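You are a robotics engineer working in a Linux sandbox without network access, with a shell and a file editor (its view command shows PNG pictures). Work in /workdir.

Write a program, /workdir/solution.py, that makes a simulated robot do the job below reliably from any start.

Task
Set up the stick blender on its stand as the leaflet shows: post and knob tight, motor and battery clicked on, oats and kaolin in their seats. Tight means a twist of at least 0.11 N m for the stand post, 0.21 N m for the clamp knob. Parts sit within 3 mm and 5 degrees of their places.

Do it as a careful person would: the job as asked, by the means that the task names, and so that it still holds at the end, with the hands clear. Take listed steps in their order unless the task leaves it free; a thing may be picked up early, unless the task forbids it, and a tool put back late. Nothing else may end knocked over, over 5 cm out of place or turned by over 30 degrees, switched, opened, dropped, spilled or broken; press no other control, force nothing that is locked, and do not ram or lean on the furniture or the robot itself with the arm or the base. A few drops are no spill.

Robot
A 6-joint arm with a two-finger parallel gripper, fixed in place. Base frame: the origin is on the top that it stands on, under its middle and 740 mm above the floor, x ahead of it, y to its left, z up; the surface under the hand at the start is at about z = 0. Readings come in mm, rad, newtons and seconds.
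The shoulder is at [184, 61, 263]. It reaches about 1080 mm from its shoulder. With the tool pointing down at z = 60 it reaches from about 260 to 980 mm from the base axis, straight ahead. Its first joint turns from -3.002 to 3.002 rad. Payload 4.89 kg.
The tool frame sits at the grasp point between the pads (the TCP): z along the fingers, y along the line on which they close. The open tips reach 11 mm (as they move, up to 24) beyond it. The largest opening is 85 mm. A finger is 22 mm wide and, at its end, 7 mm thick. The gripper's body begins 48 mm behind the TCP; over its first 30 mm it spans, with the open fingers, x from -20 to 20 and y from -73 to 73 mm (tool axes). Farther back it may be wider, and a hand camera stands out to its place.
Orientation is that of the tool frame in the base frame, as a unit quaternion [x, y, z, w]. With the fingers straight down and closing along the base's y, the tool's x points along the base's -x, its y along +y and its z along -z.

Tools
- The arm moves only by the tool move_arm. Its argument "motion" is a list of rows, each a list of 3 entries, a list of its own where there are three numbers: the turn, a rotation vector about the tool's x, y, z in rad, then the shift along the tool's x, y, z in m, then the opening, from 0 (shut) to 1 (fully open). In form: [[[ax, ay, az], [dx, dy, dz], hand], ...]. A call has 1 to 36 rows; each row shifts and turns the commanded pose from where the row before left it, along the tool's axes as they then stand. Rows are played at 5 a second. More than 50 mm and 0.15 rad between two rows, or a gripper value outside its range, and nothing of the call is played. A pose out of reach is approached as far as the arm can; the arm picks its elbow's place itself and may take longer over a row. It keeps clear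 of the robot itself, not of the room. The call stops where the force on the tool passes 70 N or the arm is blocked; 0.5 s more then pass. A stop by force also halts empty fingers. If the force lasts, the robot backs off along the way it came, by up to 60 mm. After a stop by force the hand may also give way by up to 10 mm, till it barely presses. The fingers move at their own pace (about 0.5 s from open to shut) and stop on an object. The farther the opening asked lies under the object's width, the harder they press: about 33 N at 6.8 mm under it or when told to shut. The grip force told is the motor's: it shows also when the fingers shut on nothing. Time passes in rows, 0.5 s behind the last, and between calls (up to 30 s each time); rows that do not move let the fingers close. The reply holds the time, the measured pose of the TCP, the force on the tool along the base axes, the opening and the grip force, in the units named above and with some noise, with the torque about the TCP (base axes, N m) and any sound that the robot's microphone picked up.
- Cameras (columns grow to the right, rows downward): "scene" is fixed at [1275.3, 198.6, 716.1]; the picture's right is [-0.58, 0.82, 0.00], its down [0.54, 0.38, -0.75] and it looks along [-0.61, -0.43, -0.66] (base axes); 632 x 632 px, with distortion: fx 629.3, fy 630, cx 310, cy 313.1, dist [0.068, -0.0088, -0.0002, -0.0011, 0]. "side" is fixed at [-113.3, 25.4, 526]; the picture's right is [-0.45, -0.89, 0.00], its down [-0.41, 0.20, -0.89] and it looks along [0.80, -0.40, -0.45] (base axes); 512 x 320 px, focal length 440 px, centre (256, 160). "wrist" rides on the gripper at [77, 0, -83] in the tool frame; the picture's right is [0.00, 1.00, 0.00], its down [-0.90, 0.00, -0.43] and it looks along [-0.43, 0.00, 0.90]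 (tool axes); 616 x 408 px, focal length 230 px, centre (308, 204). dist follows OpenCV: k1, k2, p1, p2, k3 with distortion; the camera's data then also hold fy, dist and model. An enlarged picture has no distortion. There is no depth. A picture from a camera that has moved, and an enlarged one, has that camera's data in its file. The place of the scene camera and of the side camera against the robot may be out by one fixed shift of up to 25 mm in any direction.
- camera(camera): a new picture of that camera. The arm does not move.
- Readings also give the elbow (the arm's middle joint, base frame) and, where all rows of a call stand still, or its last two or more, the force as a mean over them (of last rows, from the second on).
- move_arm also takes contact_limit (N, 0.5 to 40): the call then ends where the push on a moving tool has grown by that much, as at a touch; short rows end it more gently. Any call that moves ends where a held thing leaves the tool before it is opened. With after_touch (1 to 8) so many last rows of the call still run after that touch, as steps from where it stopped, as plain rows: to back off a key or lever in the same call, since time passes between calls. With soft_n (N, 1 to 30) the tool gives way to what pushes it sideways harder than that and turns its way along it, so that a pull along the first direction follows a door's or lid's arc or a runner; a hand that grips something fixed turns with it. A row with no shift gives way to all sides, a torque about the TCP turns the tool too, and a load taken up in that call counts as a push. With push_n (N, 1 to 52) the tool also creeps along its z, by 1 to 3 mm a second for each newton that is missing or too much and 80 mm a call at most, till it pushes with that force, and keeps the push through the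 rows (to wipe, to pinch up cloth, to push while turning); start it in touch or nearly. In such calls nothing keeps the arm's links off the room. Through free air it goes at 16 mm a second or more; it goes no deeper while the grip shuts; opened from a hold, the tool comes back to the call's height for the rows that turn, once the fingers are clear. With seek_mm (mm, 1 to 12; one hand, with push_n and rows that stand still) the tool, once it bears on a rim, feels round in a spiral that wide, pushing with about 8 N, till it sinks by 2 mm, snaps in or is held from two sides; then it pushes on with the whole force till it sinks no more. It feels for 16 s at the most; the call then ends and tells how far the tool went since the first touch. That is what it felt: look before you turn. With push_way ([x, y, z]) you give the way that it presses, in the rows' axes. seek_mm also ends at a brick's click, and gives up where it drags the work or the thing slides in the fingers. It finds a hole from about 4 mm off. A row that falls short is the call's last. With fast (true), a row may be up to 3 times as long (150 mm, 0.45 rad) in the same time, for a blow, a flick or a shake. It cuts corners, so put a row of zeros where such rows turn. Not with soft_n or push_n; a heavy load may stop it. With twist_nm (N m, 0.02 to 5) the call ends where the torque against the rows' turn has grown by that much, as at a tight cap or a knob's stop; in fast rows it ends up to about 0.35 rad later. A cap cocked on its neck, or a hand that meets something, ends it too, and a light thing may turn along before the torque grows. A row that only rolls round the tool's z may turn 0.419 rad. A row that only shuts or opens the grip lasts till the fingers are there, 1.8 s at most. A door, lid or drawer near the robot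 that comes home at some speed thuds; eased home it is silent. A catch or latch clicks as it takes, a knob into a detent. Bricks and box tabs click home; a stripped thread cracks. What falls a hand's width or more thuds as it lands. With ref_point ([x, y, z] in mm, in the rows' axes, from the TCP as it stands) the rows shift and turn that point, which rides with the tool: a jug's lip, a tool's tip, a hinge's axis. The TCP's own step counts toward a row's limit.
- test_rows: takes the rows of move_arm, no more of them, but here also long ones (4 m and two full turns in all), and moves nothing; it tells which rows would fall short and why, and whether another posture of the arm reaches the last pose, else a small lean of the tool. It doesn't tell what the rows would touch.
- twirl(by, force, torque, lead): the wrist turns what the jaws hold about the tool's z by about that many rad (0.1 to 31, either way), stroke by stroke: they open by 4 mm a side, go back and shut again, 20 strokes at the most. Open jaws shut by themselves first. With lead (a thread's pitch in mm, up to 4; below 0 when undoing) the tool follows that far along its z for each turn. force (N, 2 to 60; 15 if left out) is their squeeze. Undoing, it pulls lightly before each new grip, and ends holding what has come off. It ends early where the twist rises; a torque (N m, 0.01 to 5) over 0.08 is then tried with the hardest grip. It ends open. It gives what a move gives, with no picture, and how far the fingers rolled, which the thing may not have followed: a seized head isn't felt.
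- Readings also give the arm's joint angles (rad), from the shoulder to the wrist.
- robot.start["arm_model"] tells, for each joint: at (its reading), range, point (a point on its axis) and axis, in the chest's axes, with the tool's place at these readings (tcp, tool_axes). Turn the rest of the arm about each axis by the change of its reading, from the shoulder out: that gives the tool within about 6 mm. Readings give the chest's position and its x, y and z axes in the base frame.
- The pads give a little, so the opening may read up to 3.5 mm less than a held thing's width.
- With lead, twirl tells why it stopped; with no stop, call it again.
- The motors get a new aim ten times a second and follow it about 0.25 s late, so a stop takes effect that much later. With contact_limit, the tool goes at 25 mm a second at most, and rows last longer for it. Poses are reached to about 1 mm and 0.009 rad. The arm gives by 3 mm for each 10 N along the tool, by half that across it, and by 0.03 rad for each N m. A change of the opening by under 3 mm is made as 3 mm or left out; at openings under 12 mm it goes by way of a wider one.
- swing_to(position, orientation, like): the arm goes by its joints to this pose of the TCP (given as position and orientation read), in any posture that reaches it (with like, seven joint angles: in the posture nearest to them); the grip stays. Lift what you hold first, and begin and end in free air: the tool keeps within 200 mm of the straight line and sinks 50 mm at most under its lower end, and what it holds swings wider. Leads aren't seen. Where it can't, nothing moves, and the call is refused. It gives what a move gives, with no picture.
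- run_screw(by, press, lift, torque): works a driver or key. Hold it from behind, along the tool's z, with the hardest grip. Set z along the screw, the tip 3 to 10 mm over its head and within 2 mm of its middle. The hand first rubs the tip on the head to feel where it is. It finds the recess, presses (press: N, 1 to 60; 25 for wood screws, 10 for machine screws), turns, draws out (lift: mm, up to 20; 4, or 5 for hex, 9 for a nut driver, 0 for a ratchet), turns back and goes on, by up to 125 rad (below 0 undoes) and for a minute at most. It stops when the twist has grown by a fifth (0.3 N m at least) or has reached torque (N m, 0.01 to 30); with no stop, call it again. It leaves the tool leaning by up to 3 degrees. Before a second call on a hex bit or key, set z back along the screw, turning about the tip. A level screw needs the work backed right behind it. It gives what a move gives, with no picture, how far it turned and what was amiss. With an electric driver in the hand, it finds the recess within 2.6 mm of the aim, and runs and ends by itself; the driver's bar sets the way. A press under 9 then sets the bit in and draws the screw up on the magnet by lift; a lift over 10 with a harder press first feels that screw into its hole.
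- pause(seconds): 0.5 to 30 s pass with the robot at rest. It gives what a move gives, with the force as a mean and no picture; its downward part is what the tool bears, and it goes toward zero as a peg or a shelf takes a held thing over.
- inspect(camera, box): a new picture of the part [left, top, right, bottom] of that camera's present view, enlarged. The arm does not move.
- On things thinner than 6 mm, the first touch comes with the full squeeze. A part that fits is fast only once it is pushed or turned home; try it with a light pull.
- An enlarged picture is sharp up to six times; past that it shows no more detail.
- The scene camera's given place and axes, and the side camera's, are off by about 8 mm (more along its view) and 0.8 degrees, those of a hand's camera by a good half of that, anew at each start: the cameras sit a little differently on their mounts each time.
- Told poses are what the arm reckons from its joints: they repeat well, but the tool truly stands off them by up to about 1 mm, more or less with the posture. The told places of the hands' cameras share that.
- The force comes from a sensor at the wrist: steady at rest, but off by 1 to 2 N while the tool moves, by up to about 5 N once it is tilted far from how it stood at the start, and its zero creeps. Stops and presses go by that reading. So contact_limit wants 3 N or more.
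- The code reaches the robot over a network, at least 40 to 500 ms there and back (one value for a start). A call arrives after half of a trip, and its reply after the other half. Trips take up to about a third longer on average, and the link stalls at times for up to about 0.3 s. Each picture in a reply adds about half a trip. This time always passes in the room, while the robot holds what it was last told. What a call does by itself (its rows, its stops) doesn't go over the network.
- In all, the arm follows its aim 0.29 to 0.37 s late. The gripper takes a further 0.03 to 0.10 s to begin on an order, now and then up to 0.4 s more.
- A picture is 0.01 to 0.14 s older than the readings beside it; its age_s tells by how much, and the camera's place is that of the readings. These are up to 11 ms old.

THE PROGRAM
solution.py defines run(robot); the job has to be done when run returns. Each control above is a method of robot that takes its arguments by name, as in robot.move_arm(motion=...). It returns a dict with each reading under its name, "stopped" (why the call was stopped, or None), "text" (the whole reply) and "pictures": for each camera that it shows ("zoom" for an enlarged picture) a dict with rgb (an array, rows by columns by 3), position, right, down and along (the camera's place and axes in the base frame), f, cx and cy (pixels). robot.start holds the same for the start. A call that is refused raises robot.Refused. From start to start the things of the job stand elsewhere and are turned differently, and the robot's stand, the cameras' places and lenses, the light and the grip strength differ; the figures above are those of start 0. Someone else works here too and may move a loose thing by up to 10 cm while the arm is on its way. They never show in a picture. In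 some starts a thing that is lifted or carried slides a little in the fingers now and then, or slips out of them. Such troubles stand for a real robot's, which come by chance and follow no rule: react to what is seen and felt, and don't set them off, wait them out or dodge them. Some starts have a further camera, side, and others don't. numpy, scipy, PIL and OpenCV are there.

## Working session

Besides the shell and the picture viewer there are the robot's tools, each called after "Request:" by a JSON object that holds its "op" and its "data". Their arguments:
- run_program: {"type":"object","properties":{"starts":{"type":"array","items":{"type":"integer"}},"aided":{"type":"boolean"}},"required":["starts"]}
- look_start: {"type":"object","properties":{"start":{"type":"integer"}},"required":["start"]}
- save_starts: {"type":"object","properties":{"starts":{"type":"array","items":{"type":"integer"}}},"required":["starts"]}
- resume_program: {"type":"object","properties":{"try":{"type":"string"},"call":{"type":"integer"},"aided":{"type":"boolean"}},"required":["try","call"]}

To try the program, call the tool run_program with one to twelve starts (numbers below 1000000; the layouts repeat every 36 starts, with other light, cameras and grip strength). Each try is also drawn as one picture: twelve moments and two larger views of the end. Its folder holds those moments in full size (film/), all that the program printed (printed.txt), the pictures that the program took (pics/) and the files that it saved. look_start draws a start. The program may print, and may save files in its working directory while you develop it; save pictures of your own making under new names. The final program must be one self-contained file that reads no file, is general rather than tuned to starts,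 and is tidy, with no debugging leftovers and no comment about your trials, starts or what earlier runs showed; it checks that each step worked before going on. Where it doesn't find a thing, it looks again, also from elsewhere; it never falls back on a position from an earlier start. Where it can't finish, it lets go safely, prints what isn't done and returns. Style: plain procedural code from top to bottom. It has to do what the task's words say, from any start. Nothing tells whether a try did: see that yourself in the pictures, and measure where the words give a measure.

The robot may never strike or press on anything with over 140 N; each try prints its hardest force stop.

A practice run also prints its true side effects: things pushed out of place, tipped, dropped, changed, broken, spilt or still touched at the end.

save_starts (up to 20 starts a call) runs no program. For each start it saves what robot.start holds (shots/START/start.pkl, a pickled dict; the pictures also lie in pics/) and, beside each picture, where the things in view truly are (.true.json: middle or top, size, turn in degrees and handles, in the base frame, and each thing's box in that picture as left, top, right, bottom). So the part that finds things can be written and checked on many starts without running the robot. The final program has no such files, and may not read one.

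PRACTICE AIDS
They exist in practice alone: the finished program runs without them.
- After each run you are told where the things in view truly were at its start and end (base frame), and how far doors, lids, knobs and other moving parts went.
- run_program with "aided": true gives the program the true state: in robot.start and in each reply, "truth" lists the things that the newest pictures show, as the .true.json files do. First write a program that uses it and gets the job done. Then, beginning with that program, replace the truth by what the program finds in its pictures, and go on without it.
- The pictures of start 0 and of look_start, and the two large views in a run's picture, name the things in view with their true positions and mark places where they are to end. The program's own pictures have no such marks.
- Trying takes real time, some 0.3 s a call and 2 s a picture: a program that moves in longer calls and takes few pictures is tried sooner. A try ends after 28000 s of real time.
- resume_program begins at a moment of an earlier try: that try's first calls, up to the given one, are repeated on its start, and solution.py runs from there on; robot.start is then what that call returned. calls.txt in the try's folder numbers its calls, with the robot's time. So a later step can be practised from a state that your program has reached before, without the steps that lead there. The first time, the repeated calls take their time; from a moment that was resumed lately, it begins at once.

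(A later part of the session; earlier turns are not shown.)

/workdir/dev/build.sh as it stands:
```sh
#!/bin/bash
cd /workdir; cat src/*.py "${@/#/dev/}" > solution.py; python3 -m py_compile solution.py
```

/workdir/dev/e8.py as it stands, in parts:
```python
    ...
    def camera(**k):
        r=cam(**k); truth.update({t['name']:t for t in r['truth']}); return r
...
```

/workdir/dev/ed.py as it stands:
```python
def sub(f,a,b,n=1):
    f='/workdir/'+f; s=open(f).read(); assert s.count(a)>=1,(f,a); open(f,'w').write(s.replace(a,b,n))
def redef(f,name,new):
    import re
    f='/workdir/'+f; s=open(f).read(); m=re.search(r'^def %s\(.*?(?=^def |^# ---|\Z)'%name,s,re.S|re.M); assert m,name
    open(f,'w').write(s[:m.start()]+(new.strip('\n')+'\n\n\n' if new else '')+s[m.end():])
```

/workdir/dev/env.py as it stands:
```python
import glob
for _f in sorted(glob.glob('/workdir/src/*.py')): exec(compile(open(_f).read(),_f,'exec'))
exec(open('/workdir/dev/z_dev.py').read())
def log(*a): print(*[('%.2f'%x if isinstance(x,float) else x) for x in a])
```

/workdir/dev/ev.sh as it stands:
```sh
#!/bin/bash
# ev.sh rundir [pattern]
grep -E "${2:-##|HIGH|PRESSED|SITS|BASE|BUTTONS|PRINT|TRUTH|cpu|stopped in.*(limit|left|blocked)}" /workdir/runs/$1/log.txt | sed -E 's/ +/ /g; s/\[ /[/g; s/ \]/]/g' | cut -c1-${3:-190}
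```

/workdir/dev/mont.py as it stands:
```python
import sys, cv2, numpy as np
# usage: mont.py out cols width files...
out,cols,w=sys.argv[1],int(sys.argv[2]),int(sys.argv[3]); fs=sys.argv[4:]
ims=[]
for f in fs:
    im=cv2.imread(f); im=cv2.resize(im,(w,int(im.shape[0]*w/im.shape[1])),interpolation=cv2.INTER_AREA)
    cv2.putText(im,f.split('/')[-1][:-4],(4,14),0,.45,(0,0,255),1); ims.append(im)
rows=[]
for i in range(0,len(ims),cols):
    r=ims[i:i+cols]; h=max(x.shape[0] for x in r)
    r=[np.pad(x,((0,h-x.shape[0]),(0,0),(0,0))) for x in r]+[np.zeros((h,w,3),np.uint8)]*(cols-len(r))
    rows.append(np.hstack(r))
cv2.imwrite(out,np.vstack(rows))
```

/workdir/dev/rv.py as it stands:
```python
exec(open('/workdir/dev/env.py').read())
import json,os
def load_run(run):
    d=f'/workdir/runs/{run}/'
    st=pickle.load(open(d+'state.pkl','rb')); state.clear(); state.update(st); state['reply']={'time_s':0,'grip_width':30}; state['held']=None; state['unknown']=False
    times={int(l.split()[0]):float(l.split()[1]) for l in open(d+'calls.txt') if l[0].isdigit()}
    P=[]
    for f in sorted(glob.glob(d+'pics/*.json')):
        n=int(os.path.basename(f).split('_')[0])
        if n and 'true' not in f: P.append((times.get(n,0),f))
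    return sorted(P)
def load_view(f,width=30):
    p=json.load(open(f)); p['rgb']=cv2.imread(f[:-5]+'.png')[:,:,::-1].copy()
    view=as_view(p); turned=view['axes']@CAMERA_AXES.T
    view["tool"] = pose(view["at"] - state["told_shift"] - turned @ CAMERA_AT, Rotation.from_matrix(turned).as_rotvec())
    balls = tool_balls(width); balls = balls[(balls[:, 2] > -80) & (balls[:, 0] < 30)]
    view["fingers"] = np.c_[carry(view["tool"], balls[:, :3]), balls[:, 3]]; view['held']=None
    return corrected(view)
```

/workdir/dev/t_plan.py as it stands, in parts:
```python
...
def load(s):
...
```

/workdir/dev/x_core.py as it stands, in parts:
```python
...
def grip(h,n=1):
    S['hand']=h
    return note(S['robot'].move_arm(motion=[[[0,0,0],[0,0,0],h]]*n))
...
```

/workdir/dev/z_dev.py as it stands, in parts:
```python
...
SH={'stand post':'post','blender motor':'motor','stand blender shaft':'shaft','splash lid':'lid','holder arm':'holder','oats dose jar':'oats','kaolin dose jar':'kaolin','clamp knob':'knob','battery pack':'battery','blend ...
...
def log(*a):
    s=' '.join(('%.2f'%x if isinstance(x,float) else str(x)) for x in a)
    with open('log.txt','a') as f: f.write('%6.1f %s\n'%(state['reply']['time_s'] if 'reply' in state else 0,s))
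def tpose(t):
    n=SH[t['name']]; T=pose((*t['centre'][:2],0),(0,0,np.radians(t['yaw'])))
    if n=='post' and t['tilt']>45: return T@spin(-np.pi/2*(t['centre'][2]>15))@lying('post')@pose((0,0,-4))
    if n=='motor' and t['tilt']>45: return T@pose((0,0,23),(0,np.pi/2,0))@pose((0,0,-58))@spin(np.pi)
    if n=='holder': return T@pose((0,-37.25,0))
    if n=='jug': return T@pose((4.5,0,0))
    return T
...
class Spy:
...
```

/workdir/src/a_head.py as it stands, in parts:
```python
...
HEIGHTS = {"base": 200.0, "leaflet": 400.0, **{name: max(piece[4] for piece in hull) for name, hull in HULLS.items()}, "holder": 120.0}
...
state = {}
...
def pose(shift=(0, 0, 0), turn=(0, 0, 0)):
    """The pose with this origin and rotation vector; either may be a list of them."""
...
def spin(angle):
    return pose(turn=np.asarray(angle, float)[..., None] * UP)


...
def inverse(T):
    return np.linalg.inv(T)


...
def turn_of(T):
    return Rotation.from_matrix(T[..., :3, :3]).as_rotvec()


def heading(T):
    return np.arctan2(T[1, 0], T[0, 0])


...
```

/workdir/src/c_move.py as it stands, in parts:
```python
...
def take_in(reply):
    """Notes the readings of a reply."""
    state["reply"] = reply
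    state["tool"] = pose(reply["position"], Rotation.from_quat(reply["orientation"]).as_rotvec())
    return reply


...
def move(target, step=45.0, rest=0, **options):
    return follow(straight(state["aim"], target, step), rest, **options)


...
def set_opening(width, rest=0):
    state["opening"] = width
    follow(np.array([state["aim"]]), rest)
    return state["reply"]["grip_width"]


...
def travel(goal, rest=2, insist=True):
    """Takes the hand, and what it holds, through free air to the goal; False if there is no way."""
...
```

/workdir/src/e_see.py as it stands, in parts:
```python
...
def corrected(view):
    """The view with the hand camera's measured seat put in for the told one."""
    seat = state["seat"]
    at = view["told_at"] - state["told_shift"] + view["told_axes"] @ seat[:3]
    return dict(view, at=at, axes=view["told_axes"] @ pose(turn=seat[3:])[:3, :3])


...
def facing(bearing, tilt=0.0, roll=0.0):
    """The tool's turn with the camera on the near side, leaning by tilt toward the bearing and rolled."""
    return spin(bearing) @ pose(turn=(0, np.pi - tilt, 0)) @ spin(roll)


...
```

```bash
cd /workdir; grep -n twirl runs/017_start5/calls.txt; dev/ev.sh 017_start5 "screw_on" 200 | tail -7;  dev/ev.sh 017_start15 "SITS|PRINT|TRUTH (holder|jug|shaft)|BASE" 150 | head -24; dev/ev.sh 017_start4 "plan post|confirm post" | head -4;  dev/ev.sh 017_start7 "plan post|confirm post" | head -4; dev/ev.sh 017_start6 "fit in_hand post" | head -12 | tail -8
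cat > dev/e10.py <<'E'
def tr():
    T=state['truth']; return ' '.join('%s %s'%(k[:2],' '.join('%d'%x for x in T[k])) for k in('post','knob','holder','jug','shaft') if k in T)
def run(robot):
    robot=Spy(robot)
    state.update(robot=robot,poses={},fixtures=[],leaflets=[],clutter=[],held=None,unknown=False,seat=np.zeros(6),told_shift=np.zeros(3),opening=85.,done=[])
    take_in(robot.start); state['aim']=state['tool']
    if robot.start['time_s']<1:
        T=pose((750,-250,300))@facing(-.4,0,.5); travel(T,3)
        def step(d,n,tag):
            out=[]
            for k in range(n):
                move(state['aim']@d,rest=2); e=inverse(state['aim'])@state['tool']; out.append('%s%s'%(e[:3,3].round(1),(turn_of(e)*1000).round()))
            log(tag,' '.join(out).replace('. ',' ').replace('  ',' '))
        step(pose((0,0,0)),3,'0'); step(pose((.3,0,0)),8,'x.3'); step(pose((0,.3,0)),8,'y.3'); step(pose(turn=(.002,0,0)),8,'rx2'); step(pose((0,0,3)),6,'z3'); step(pose((0,0,1)),6,'z1'); step(pose((0,0,-10)),4,'z-10');step(pose((5,0,0)),4,'x5'); step(pose(turn=(0,.03,0)),4,'ry30')
        return
    robot.camera(camera='wrist'); log(tr())
    for k in range(9):
        r=take_in(robot.twirl(by=1.0,force=15,torque=.27,lead=1.25)); log(r['position'],r['force'],r['torque'],r['stopped'],tr())
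        if r['stopped']: break
    log(r['text'])
E
dev/build.sh z_dev.py e10.py
```

```text
105:105 325.7 s twirl
107:107 364.3 s twirl
277:277 816.6 s twirl
279:279 885.5 s twirl
281:281 926.5 s twirl
 747.5 set_opening<screw_on [687.2 -256.3 209.] F [-0.2, 0.41, 0.06] T [-0.05, -0.03, 0.02] w 45.20 
 749.6 move<screw_on [688.9 -257.2 211.7] F [0.18, 0.1, -0.52] T [-0.02, 0.05, -0.01] w 45.20 
 816.6 screw_on<put_on [687.2 -256.3 209.3] F [-0.24, -0.01, -0.47] T [-0.03, -0.03, 0.02] w 48.30 fingers rolled: 16.005 | strokes: 7
 818.4 move<screw_on [687.8 -256.8 209.1] F [-0.14, 0.02, -0.49] T [0.01, -0.05, -0.02] w 48.30 
 885.5 screw_on<put_on [686.9 -256.2 206.] F [0.37, 0.07, -0.69] T [-0.03, 0.1, 0.01] w 48.30 fingers rolled: 16.005 | strokes: 7
 887.3 move<screw_on [688.2 -256.8 206.3] F [0.32, 0.07, -0.44] T [0.01, 0.05, 0.02] w 48.30 
 926.5 screw_on<put_on [687.2 -256.6 205.3] F [0.33, 0.16, -0.46] T [-0.04, 0.06, -0.01] w 48.30 the twist at the wrist rose to the torque asked for fingers rolled: 5.864 | strokes: 5
 321.1 SITS post True [0.08 0.41 -1.13] [0.14 0.01 15.] pose [320.38 -637. 14.87] truth [320. -636. 104. 63. 0.]
 376.0 SITS jug True [-0.52 0.48 0.23] [0.64 0.16 0.35] pose [259.95 -577.32 16.23] truth [264. -573. 76. -134. 0.]
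 432.8 SITS shaft True [-0.15 -0.95 -0.64] [0.04 0.27 105.] pose [258.67 -576.59 19.36] truth [259. -576. 110. 142. 0.]
 514.2 SITS lid True [-0.05 0.26 -0.49] [-0.09 0.04 90.] pose [259.47 -577.51 129.51] truth [259. -577. 147. 95. 0.]
 570.6 SITS holder True [-0.14 0.12 -1.47] [0.76 -0.55 -0.05] pose [259.43 -577.34 162.73] truth [286. -602. 171. -134. 0.]
 746.1 TRUTH jug [264. -573. 76. -134. 0.] -> [261. -575. 76. -133. 0.]
 746.1 TRUTH shaft [259. -576. 110. 142. 0.] -> [257. -579. 110. 142. 1.]
 789.8 SITS knob True [0.09 -0.08 0.33] [0.15 0.13 105.] pose [320.02 -636.67 178.83] truth [320. -636. 189. 7. 0.]
 934.1 SITS motor False [0.36 3.51 -0.07] [0.15 0.14 0.] pose [256.53 -579.63 185.93] truth [257. -579. 244. -136. 0.]
 941.3 SITS motor False [0.37 3.44 -0.53] [0.16 0.11 -0.] pose [256.58 -579.56 185.47] truth [257. -579. 244. -136. 0.]
 949.2 SITS motor False [0.44 3.52 -0.4] [0.17 0.04 -0.] pose [256.48 -579.57 185.6] truth [257. -579. 244. -136. 0.]
 949.2 PRINT the motor does not sit in its place; trying again
 990.7 TRUTH shaft [257. -579. 110. 142. 1.] -> [257. -579. 150. 141. 0.]
 992.6 TRUTH shaft [257. -579. 150. 141. 0.] -> [258. -578. 139. 143. 0.]
 998.4 TRUTH shaft [258. -578. 139. 143. 0.] -> [258. -578. 125. 143. 0.]
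1005.1 TRUTH shaft [258. -578. 125. 143. 0.] -> [257. -579. 110. 144. 0.]
1028.2 SITS motor False [0.82 2.92 -0.6] [-0.15 -0.2 0.] pose [256.62 -578.88 185.4] truth [257. -578. 244. -134. 0.]
1034.7 SITS motor False [0.59 2.91 -0.42] [-0.13 -0.03 -0.] pose [256.79 -579.04 185.58] truth [257. -578. 244. -134. 0.]
1043.6 SITS motor False [0.56 3.08 -0.35] [-0.03 -0.04 -0.] pose [256.69 -579.17 185.65] truth [257. -578. 244. -134. 0.]
1043.6 PRINT the motor does not sit in its place; trying again
1080.5 TRUTH shaft [257. -579. 110. 144. 0.] -> [257. -578. 149. 143. 0.]
1082.4 TRUTH shaft [257. -578. 149. 143. 0.] -> [258. -578. 140. 143. 0.]
1087.6 TRUTH shaft [258. -578. 140. 143. 0.] -> [258. -578. 126. 143. 0.]
1094.3 TRUTH shaft [258. -578. 126. 143. 0.] -> [257. -578. 110. 143. 0.]
 135.8 confirm post lying sure 1.22 at [549.1 -508.51 12.74] yaw 1 from [551. -497. 13.27] share/col 0.51 0.42
 142.3 confirm post lying sure 0.62 at [320.34 -451.04 14.32] yaw -127 from [347. -429. 13.27] share/col 0.26 0.42
 149.2 confirm post lying sure 1.16 at [539.37 -506.15 14.32] yaw 1 from [519. -497. 13.27] share/col 0.49 0.38
 156.0 confirm post up sure 0.58 at [323.06 -477.4 84.] yaw 0 from [311. -465. 84.] share/col 0.24 0.23
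 123.0 confirm post lying sure 1.22 at [696.1 -131.72 12.74] yaw -156 from [688. -133. 13.27] share/col 0.51 0.79
 123.0 confirm post lying sure 0.96 at [694.72 -129.38 12.22] yaw -150 from [660. -145. 13.27] share/col 0.40 0.60
 123.0 confirm post lying sure 1.09 at [696.79 -133.65 13.79] yaw -154 from [716. -117. 13.27] share/col 0.46 0.71
 137.6 confirm post up sure 0.55 at [232.16 -233.52 84.] yaw 0 from [232. -233. 84.] share/col 0.23 0.33
 248.8 fit in_hand post share 0.74 at [480.94 -254.52 39.34] moved [0.24 -0.24 -0.28] turn [0. -0. -0.]
 248.8 fit in_hand post share 0.77 at [480.89 -254.64 39.06] moved [0.19 -0.37 -0.56] turn [-0.01 0.12 -0.]
 254.9 fit in_hand post share 0.71 at [729.9 -363.01 50.02] moved [0.06 -0.05 -0.07] turn [-0. -0. 0.]
 254.9 fit in_hand post share 0.74 at [729.84 -363.15 49.88] moved [-0. -0.19 -0.22] turn [-0.05 0.09 -0.]
 609.1 fit in_hand post share 0.23 at [724.95 -365.25 55.99] moved [-0.18 0.16 -0.03] turn [-0. 0. -0.]
 609.1 fit in_hand post share 0.30 at [732.91 -373.15 55.24] moved [7.78 -7.74 -0.78] turn [-1.6 -1.71 0.05]
 612.3 fit in_hand post share 0.25 at [728.46 -363.83 50.8] moved [0.07 -0.07 -0.52] turn [0. -0. 0.]
 612.3 fit in_hand post share 0.29 at [742.45 -377.52 57.77] moved [14.06 -13.76 6.46] turn [-4.15 -4.45 0.02]
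```

Request:
{"op": "run_program", "data": {"starts": [5], "aided": true}}

```text
start 5: the program ran to its end; ended at 98 s after 52 calls; force stops 0; side effects: none; picture: runs/018_start5/film.png
truly, at the start (base frame, mm): blender stand base middle [733.0, -187.0, 15.0], turned 104.0 degrees; blending jug middle [968.0, -269.0, 60.0], turned -66.0 degrees; stand blender shaft middle [903.0, -53.0, 90.0], turned 157.0 degrees; splash lid middle [530.0, -363.0, 17.0], turned 180.0 degrees; holder arm middle [483.0, -76.0, 7.0], turned 61.0 degrees; oats dose jar middle [428.0, -365.0, 28.0], turned -98.0 degrees; kaolin dose jar middle [461.0, -229.0, 28.0], turned 163.0 degrees; stand post middle [712.0, -393.0, 13.0], turned -159.0 degrees; clamp knob middle [557.0, -266.0, 11.0], turned -149.0 degrees; blender motor middle [1018.0, -55.0, 23.0], turned -158.0 degrees; battery pack middle [369.0, -194.0, 22.0], turned -80.0 degrees; letter n block middle [305.0, -198.0, 12.0], turned -90.0 degrees; letter a block middle [305.0, -133.0, 12.0], turned 180.0 degrees; letter l block middle [250.0, -198.0, 12.0], turned 0.0 degrees; letter t block middle [250.0, -133.0, 12.0], turned 180.0 degrees; lock wedge middle [195.0, -243.0, 11.0], turned 180.0 degrees
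truly, at the end (base frame, mm): blender stand base middle [733.0, -187.0, 15.0], turned 104.0 degrees; blending jug middle [968.0, -269.0, 60.0], turned -66.0 degrees; stand blender shaft middle [903.0, -53.0, 90.0], turned 157.0 degrees; splash lid middle [530.0, -363.0, 17.0], turned 180.0 degrees; holder arm middle [483.0, -76.0, 7.0], turned 61.0 degrees; oats dose jar middle [428.0, -365.0, 28.0], turned -98.0 degrees; kaolin dose jar middle [461.0, -229.0, 28.0], turned 163.0 degrees; stand post middle [712.0, -393.0, 13.0], turned -159.0 degrees; clamp knob middle [557.0, -266.0, 11.0], turned -149.0 degrees; blender motor middle [1018.0, -55.0, 23.0], turned -158.0 degrees; battery pack middle [369.0, -194.0, 22.0], turned -80.0 degrees; blender stand leaflet middle [755.0, -542.0, 133.0], turned 180.0 degrees
```

```bash
cd /workdir; grep -v "move<\|travel<" runs/018_start5/log.txt | sed -E 's/ +/ /g; s/\[ /[/g; s/-0 /0 /g; s/-0\./0./g; s/\.\]/]/g' | cut -c1-330
```

```text
 8.9 0 [0.4 0.2 0.5][4 -2 0] [0.4 0.2 0.5][4 -2 0] [0.4 0.2 0.5][4 -2 0]
 23.6 x.3 [0.1 0 0.1][4 -2 0] [0.2 0 0.1][4 -2 0] [0.5 0 0.1][4 -2 0] [0.3 0.4 0.2][4 -2 0] [0.1 0.3 0.1][4 -2 0] [0.4 0.3 0.1][4 -2 0] [0.3 0.5 0.1][4 -2 0] [0.1 0.4 0.1][4 -2 0]
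 38.7 y.3 [0.1 0.1 0.1][4 -2 0] [0.1 0.2 0.1][4 -2 0] [0.1 0.5 0.1][4 -2 0] [0.2 0 0.3][4 -2 0] [0.2 0.3 0.3][4 -2 0] [0.2 0.6 0.3][4 -2 0] [0.5 0.2 0.4][4 -2 0] [0.5 0.1 0.3][4 -2 0]
 53.5 rx2 [0.5 0.1 0.4][2 -2 0] [0.5 0.1 0.4][0 -2 0] [0.5 0.1 0.3][-2 -2 0] [0.5 0.1 0.3][-4 -2 0] [0.6 0 0.4][3 0 0] [0.6 0 0.4][1 0 0] [0.6 0 0.4][-1 0 0] [0.6 0 0.4][-3 0 0]
 64.5 z3 [0.3 0 0.2][-3 0 0] [0.6 0.3 0.1][-3 0 0] [0.3 0.1 0.2][-3 0 0] [0.4 0.1 0.3][-3 0 0] [0.3 0.2 0.1][-3 0 0] [0.2 0.3 0 ][-3 0 0]
 75.5 z1 [0.3 0.3 0 ][-3 0 0] [0.1 0.2 0.2][-3 0 0] [0.3 0.4 0 ][-3 0 0] [0.4 0.2 0.1][-3 0 0] [0.1 0.2 0.2][-3 0 0] [0.3 0.1 0.2][-3 0 0]
 82.9 z-10 [0.1 0.5 0.2][-3 0 0] [0.1 0.7 0.2][-3 0 0] [0.3 0.2 0.1][-3 0 0] [0.3 0.3 0.4][-3 0 0]
 90.2 x5 [0.3 0.5 0.3][-3 0 0] [0.2 0.8 0.1][-3 0 0] [0.1 0.3 0.1][-3 0 0] [0.1 0.1 0.1][-3 0 0]
 97.5 ry30 [0.5 0.1 0.2][-1 -4 0] [0.3 0.4 0.2][3 2 0] [0.2 0 0.2][-3 -3 0] [0 0.2 0.2][0 1 -1]
```

Request:
{"op": "resume_program", "data": {"try": "017_start5", "call": 280, "aided": true}}

```text
start 5: the program ran to its end; ended at 971 s after 7 calls; force stops 0; side effects: none; picture: runs/019_start5/film.png
truly, at the start (base frame, mm): blender stand base middle [733.0, -187.0, 15.0], turned 104.0 degrees; blending jug middle [968.0, -269.0, 60.0], turned -66.0 degrees; stand blender shaft middle [903.0, -53.0, 90.0], turned 157.0 degrees; splash lid middle [530.0, -363.0, 17.0], turned 180.0 degrees; holder arm middle [483.0, -76.0, 7.0], turned 61.0 degrees; oats dose jar middle [428.0, -365.0, 28.0], turned -98.0 degrees; kaolin dose jar middle [461.0, -229.0, 28.0], turned 163.0 degrees; stand post middle [712.0, -393.0, 13.0], turned -159.0 degrees; clamp knob middle [557.0, -266.0, 11.0], turned -149.0 degrees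; blender motor middle [1018.0, -55.0, 23.0], turned -158.0 degrees; battery pack middle [369.0, -194.0, 22.0], turned -80.0 degrees; letter n block middle [305.0, -198.0, 12.0], turned -90.0 degrees; letter a block middle [305.0, -133.0, 12.0], turned 180.0 degrees; letter l block middle [250.0, -198.0, 12.0], turned 0.0 degrees; letter t block middle [250.0, -133.0, 12.0], turned 180.0 degrees; lock wedge middle [195.0, -243.0, 11.0], turned 180.0 degrees
truly, at the end (base frame, mm): blender stand base middle [732.0, -186.0, 15.0], turned 103.0 degrees; blending jug middle [772.0, -242.0, 76.0], turned 104.0 degrees; stand blender shaft middle [769.0, -235.0, 110.0], turned 141.0 degrees; splash lid middle [770.0, -236.0, 147.0], turned -166.0 degrees; holder arm middle [733.0, -243.0, 171.0], turned 105.0 degrees; oats dose jar middle [428.0, -365.0, 28.0], turned -98.0 degrees; kaolin dose jar middle [461.0, -229.0, 28.0], turned 163.0 degrees; stand post middle [687.0, -256.0, 104.0], turned -75.0 degrees; clamp knob middle [687.0, -256.0, 189.0], turned -119.0 degrees; blender motor middle [1018.0, -55.0, 23.0], turned -158.0 degrees; battery pack middle [369.0, -194.0, 22.0], turned -80.0 degrees; blender stand leaflet middle [755.0, -542.0, 133.0], turned 180.0 degrees; letter n block middle [305.0, -198.0, 12.0], turned -90.0 degrees; letter a block middle [305.0, -133.0, 12.0], turned 180.0 degrees
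truly, parts that move: light switch rocker turns from -7 (shut) to 7 (open) degrees: 7 at the start, 7 to 7 on the way, 7 at the end
```

```bash
cd /workdir; sed -E 's/ +/ /g' runs/019_start5/log.txt | cut -c1-260
```

```text
 887.3 po 687 -256 104 -77 0 kn 687 -256 190 -138 0 ho 734 -245 171 104 0 ju 773 -242 76 104 0 sh 770 -236 110 141 0
 895.2 [687.0, -257.7, 206.2] [0.6, 0.1, 0.1] [-0.03, 0.1, -0.01] None po 687 -256 104 -77 0 kn 687 -256 190 165 0 ho 734 -245 171 104 0 ju 773 -242 76 104 0 sh 770 -236 110 141 0
 902.3 [685.4, -256.9, 206.2] [0.9, -0.2, -0.4] [0.03, 0.15, 0.0] None po 687 -256 104 -77 0 kn 687 -256 189 108 0 ho 733 -245 171 104 0 ju 773 -242 76 104 0 sh 770 -236 110 141 0
 917.6 [686.8, -256.3, 206.2] [0.2, 0.1, -0.4] [-0.01, 0.04, 0.0] None po 687 -256 104 -77 0 kn 687 -256 189 50 0 ho 733 -245 171 104 0 ju 773 -242 76 104 0 sh 770 -236 110 141 0
 931.8 [687.1, -256.0, 206.3] [0.0, 0.1, -0.1] [-0.02, 0.04, 0.01] None po 687 -256 104 -77 0 kn 687 -256 189 -7 0 ho 733 -245 171 104 0 ju 773 -242 76 104 0 sh 770 -236 110 141 0
 947.1 [687.0, -256.1, 206.3] [0.9, 0.5, -0.5] [-0.09, 0.12, -0.02] None po 687 -256 104 -77 0 kn 687 -256 189 -64 0 ho 733 -245 171 104 0 ju 773 -242 76 104 0 sh 770 -236 110 141 0
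 970.2 [687.0, -256.2, 206.6] [0.7, -0.4, -0.4] [0.06, 0.08, -0.02] the twist at the wrist rose to the torque asked for po 687 -256 104 -75 0 kn 687 -256 189 -119 0 ho 733 -243 171 105 0 ju 772 -242 76 104 0 sh 769 -235 110 141 1
 970.2 time_s: 970.2
position: [687.0, -256.2, 206.6]
orientation: [0.913, 0.408, -0.004, -0.004]
force: [0.7, -0.4, -0.4]
mean force: [0.61, -0.25, -0.41]
torque: [0.06, 0.08, -0.02]
grip_width: 48.3
gripper_force: 0.2
joint angles: [-0.586, 0.538, 0.0, 1.506, 2.032, 1.574, 1.714]
elbow: [245.1, -115.0, 628.0]
chest position: [0.0, -0.0, 263.1]
chest axes: [[1.0, 0.0, 0.0], [0.0, 1.0, 0.0], [0.0, 0.0, 1.0]]
fingers rolled: 0.873
strokes: 3
stopped: the twist at the wrist rose to the torque asked for
```

```bash
cd /workdir; python3 - <<'E'
s=open('dev/e10.py').read()
s=s[:s.index("    robot.camera(camera='wrist'); log(tr())")]+'''    robot.camera(camera='wrist'); log(tr())
    def show(tag):
        r=state['reply']; mt=[l for l in r['text'].split('\\n') if 'heard' in l or 'rolled' in l]
        log(tag,'q6 %.3f'%r['joint angles'][-1],'w',r['grip_width'],'Tz',r['torque'][2],'Fz',r['force'][2],(r['stopped'] or '')[:60],mt,tr())
    r=take_in(robot.twirl(by=10.0,force=12,torque=.06,lead=1.25)); state['aim']=state['tool']; state['opening']=r['grip_width']; show('twirl')
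    set_opening(40); set_opening(20,rest=2); show('grip')
    move(state['aim']@spin(-.25),rest=2); show('back')
    for k in range(22):
        move(state['aim']@spin(.02 if k else .2),rest=2); show('fw')
        if abs(state['reply']['torque'][2])>.27: break
    take_in(robot.pause(seconds=5)); show('pause')
    set_opening(46,rest=2); show('open')
'''
open('dev/e10.py','w').write(s)
E
dev/build.sh z_dev.py e10.py
```

```text
(no output)
```

Request:
{"op": "resume_program", "data": {"try": "017_start5", "call": 280, "aided": true}}

```text
start 5: the program ran to its end; ended at 974 s after 29 calls; force stops 0; side effects: none; picture: runs/020_start5/film.png
truly, at the start (base frame, mm): blender stand base middle [733.0, -187.0, 15.0], turned 104.0 degrees; blending jug middle [968.0, -269.0, 60.0], turned -66.0 degrees; stand blender shaft middle [903.0, -53.0, 90.0], turned 157.0 degrees; splash lid middle [530.0, -363.0, 17.0], turned 180.0 degrees; holder arm middle [483.0, -76.0, 7.0], turned 61.0 degrees; oats dose jar middle [428.0, -365.0, 28.0], turned -98.0 degrees; kaolin dose jar middle [461.0, -229.0, 28.0], turned 163.0 degrees; stand post middle [712.0, -393.0, 13.0], turned -159.0 degrees; clamp knob middle [557.0, -266.0, 11.0], turned -149.0 degrees; blender motor middle [1018.0, -55.0, 23.0], turned -158.0 degrees; battery pack middle [369.0, -194.0, 22.0], turned -80.0 degrees; letter n block middle [305.0, -198.0, 12.0], turned -90.0 degrees; letter a block middle [305.0, -133.0, 12.0], turned 180.0 degrees; letter l block middle [250.0, -198.0, 12.0], turned 0.0 degrees; letter t block middle [250.0, -133.0, 12.0], turned 180.0 degrees; lock wedge middle [195.0, -243.0, 11.0], turned 180.0 degrees
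truly, at the end (base frame, mm): blender stand base middle [732.0, -186.0, 15.0], turned 103.0 degrees; blending jug middle [773.0, -242.0, 76.0], turned 104.0 degrees; stand blender shaft middle [770.0, -236.0, 110.0], turned 141.0 degrees; splash lid middle [771.0, -237.0, 147.0], turned -166.0 degrees; holder arm middle [734.0, -245.0, 171.0], turned 103.0 degrees; oats dose jar middle [428.0, -365.0, 28.0], turned -98.0 degrees; kaolin dose jar middle [461.0, -229.0, 28.0], turned 163.0 degrees; stand post middle [687.0, -256.0, 104.0], turned -77.0 degrees; clamp knob middle [687.0, -256.0, 189.0], turned -121.0 degrees; blender motor middle [1018.0, -55.0, 23.0], turned -158.0 degrees; battery pack middle [369.0, -194.0, 22.0], turned -80.0 degrees; blender stand leaflet middle [755.0, -542.0, 133.0], turned 180.0 degrees; letter n block middle [305.0, -198.0, 12.0], turned -90.0 degrees; letter a block middle [305.0, -133.0, 12.0], turned 180.0 degrees
```

```bash
cd /workdir; sed -E 's/ +/ /g; s/ ju .*sh/ sh/; s/687 -256 //g' runs/020_start5/log.txt | cut -c1-200
```

```text
 887.3 po 104 -77 0 kn 190 -138 0 ho 734 -245 171 104 0 sh 770 -236 110 141 0
 918.0 twirl q6 1.450 w 48.30 Tz -0.02 Fz -0.80 the twist at the wrist rose to the torque asked for ['fingers rolled: 4.747'] po 104 -77 0 kn 189 -101 0 ho 733 -245 171 104 0 sh 770 -236 110 141 0
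 921.8 grip q6 1.450 w 32.70 Tz 0.01 Fz 0.10 [] po 104 -77 0 kn 189 -101 0 ho 733 -245 171 104 0 sh 770 -236 110 141 0
 923.9 back q6 1.203 w 32.70 Tz -0.03 Fz -0.10 [] po 104 -77 0 kn 189 -87 0 ho 733 -245 171 104 0 sh 770 -236 110 141 0
 926.0 fw q6 1.400 w 32.70 Tz 0.07 Fz -0.40 [] po 104 -77 0 kn 189 -98 0 ho 733 -245 171 104 0 sh 770 -236 110 141 0
 928.0 fw q6 1.421 w 32.70 Tz 0.06 Fz -0.20 [] po 104 -77 0 kn 189 -100 0 ho 734 -245 171 104 0 sh 770 -236 110 141 0
 930.0 fw q6 1.436 w 32.70 Tz 0.07 Fz -0.20 [] po 104 -77 0 kn 189 -100 0 ho 734 -245 171 104 0 sh 770 -236 110 141 0
 931.8 fw q6 1.457 w 32.70 Tz 0.06 Fz -0.70 [] po 104 -77 0 kn 189 -102 0 ho 734 -245 171 104 0 sh 770 -236 110 141 0
 933.7 fw q6 1.482 w 32.70 Tz 0.09 Fz -0.30 [] po 104 -77 0 kn 189 -103 0 ho 734 -245 171 103 0 sh 770 -236 110 141 0
 935.5 fw q6 1.497 w 32.70 Tz 0.11 Fz -0.80 [] po 104 -77 0 kn 189 -104 0 ho 734 -245 171 103 0 sh 770 -236 110 141 0
 937.3 fw q6 1.518 w 32.70 Tz 0.10 Fz -0.20 [] po 104 -77 0 kn 189 -105 0 ho 734 -245 171 103 0 sh 770 -236 110 141 0
 939.2 fw q6 1.543 w 32.70 Tz 0.11 Fz -0.10 [] po 104 -77 0 kn 189 -106 0 ho 734 -245 171 103 0 sh 770 -236 110 141 0
 941.1 fw q6 1.557 w 32.70 Tz 0.12 Fz -0.30 [] po 104 -77 0 kn 189 -107 0 ho 734 -245 171 103 0 sh 770 -236 110 141 0
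 942.9 fw q6 1.581 w 32.70 Tz 0.12 Fz -0.10 [] po 104 -77 0 kn 189 -109 0 ho 734 -245 171 103 0 sh 770 -236 110 141 0
 944.7 fw q6 1.595 w 32.70 Tz 0.13 Fz 0.10 [] po 104 -77 0 kn 189 -109 0 ho 734 -245 171 103 0 sh 770 -236 110 141 0
 946.6 fw q6 1.620 w 32.70 Tz 0.13 Fz -0.30 [] po 104 -77 0 kn 189 -111 0 ho 734 -245 171 103 0 sh 770 -236 110 141 0
 948.7 fw q6 1.634 w 32.70 Tz 0.18 Fz -0.80 [] po 104 -77 0 kn 189 -111 0 ho 734 -245 171 103 0 sh 770 -236 110 141 0
 950.6 fw q6 1.660 w 32.70 Tz 0.18 Fz -0.40 [] po 104 -77 0 kn 189 -113 0 ho 734 -245 171 103 0 sh 770 -236 110 141 0
 952.4 fw q6 1.674 w 32.70 Tz 0.22 Fz -0.10 [] po 104 -77 0 kn 189 -114 0 ho 734 -245 171 103 0 sh 770 -236 110 141 0
 954.3 fw q6 1.696 w 32.70 Tz 0.18 Fz -0.10 [] po 104 -77 0 kn 189 -115 0 ho 734 -245 171 103 0 sh 770 -236 110 141 0
 956.0 fw q6 1.719 w 32.70 Tz 0.22 Fz -0.10 [] po 104 -77 0 kn 189 -116 0 ho 734 -245 171 103 0 sh 770 -236 110 141 0
 957.8 fw q6 1.733 w 32.70 Tz 0.21 Fz -0.20 [] po 104 -77 0 kn 189 -117 0 ho 734 -245 171 103 0 sh 770 -236 110 141 0
 959.8 fw q6 1.752 w 32.70 Tz 0.24 Fz -0.30 [] po 104 -77 0 kn 189 -118 0 ho 734 -245 171 103 0 sh 770 -236 110 141 0
 961.6 fw q6 1.773 w 32.70 Tz 0.24 Fz 0.00 [] po 104 -77 0 kn 189 -119 0 ho 734 -245 171 103 0 sh 770 -236 110 141 0
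 963.4 fw q6 1.794 w 32.70 Tz 0.27 Fz 0.00 [] po 104 -77 0 kn 189 -120 0 ho 734 -245 171 103 0 sh 770 -236 110 141 0
 965.3 fw q6 1.812 w 32.70 Tz 0.29 Fz -0.40 [] po 104 -77 0 kn 189 -121 0 ho 734 -245 171 103 0 sh 770 -236 110 141 0
 971.4 pause q6 1.819 w 32.70 Tz 0.09 Fz -0.60 [] po 104 -77 0 kn 189 -122 0 ho 734 -245 171 103 0 sh 770 -236 110 141 0
 973.4 open q6 1.819 w 46.40 Tz 0.01 Fz -0.70 [] po 104 -77 0 kn 189 -121 0 ho 734 -245 171 103 0 sh 770 -236 110 141 0
```

```bash
cd /workdir
cat >> dev/rv.py <<'E'
def load_views(run):
    load_run(run); V=[]
    with open(f'/workdir/runs/{run}/views.pkl','rb') as f:
        while True:
            try: V.append(pickle.load(f))
            except EOFError: return V
def ready(v):
    v=corrected(v); v['rgb']=cv2.imdecode(np.frombuffer(v['jpg'],np.uint8),1)
    v['lab']=cv2.GaussianBlur(cv2.cvtColor(np.float32(v['rgb']) / 255, cv2.COLOR_RGB2Lab), (0, 0), 0.8); return v
def truth_pose(n,t):
    inv={v:k for k,v in SH.items()}; T=tpose({'name':inv[n],'centre':t[:3],'yaw':t[3],'tilt':t[4]})
    if t[4]<45: T[2,3]=t[2]-{'base':15,'holder':7}.get(n,HEIGHTS[n]/2)
    return T
E
python3 - <<'E'
exec(open('/workdir/dev/rv.py').read())
V=load_views('017_start4'); print([(round(v['t']),v['who']) for v in V][-22:]); print(len(state['leaflets']),[ (T[:2,3],np.degrees(heading(T))) for T in state['leaflets']])
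cv2.imwrite('/tmp/a.jpg',ready(V[3])['rgb'][:,:,::-1]); cv2.imwrite('/tmp/b.jpg',ready(V[4])['rgb'][:,:,::-1])
E
python3 dev/mont.py /tmp/m.jpg 3 520 /tmp/a.jpg /tmp/b.jpg $(ls runs/017_start4/*post_confirm*)
```

```text
[(44, 'measure_base'), (48, 'measure_base'), (52, 'measure_base'), (56, 'measure_base'), (60, 'measure_base'), (64, 'measure_base'), (69, 'measure_base'), (72, 'measure_base'), (90, 'confirm'), (96, 'confirm'), (102, 'confirm'), (106, 'confirm'), (106, 'confirm'), (114, 'confirm'), (120, 'confirm'), (124, 'confirm'), (130, 'confirm'), (136, 'confirm'), (142, 'confirm'), (149, 'confirm'), (156, 'confirm'), (160, 'confirm')]
3 [(array([ 661.19, -499.9 ]), np.float64(-178.77192527748255)), (array([  54.26, -647.2 ]), np.float64(19.98015174069613)), (array([ 939.  , -656.25]), np.float64(127.43408249038886))]
```

View /tmp/m.jpg

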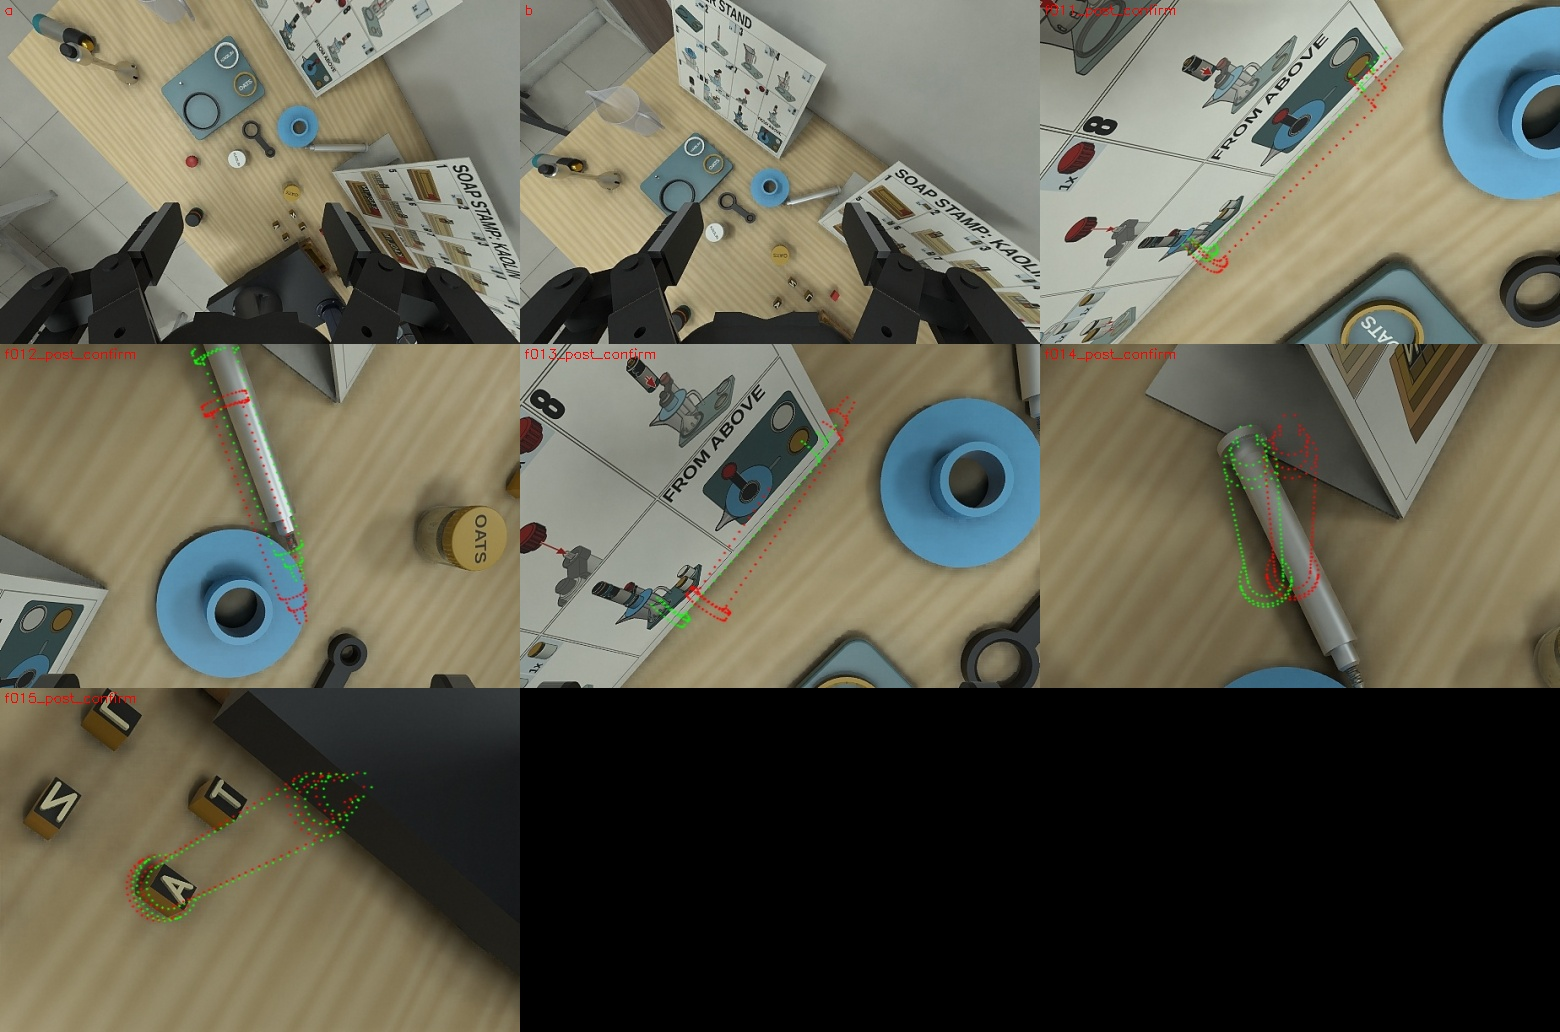

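```bash
cd /workdir; ls; wc -l src/*; ls runs | tail -30
```

```text
__pycache__
dev
pics
runs
shots
solution.py
src
start0
  203 src/a_head.py
  165 src/b_room.py
  130 src/c_move.py
  235 src/d_edges.py
  131 src/e_see.py
  356 src/f_find.py
  107 src/g_plan.py
  159 src/h_hand.py
  228 src/i_steps.py
 1714 total
012_start0
012_start11
012_start3
013_start0
014_start15
014_start20
014_start38
014_start46
014_start53
014_start54
014_start57
014_start7
014_start84
014_start95
015_start15
015_start20
015_start84
016_start0
016_start1
016_start2
016_start3
017_start1
017_start15
017_start4
017_start5
017_start6
017_start7
018_start5
019_start5
020_start5
```

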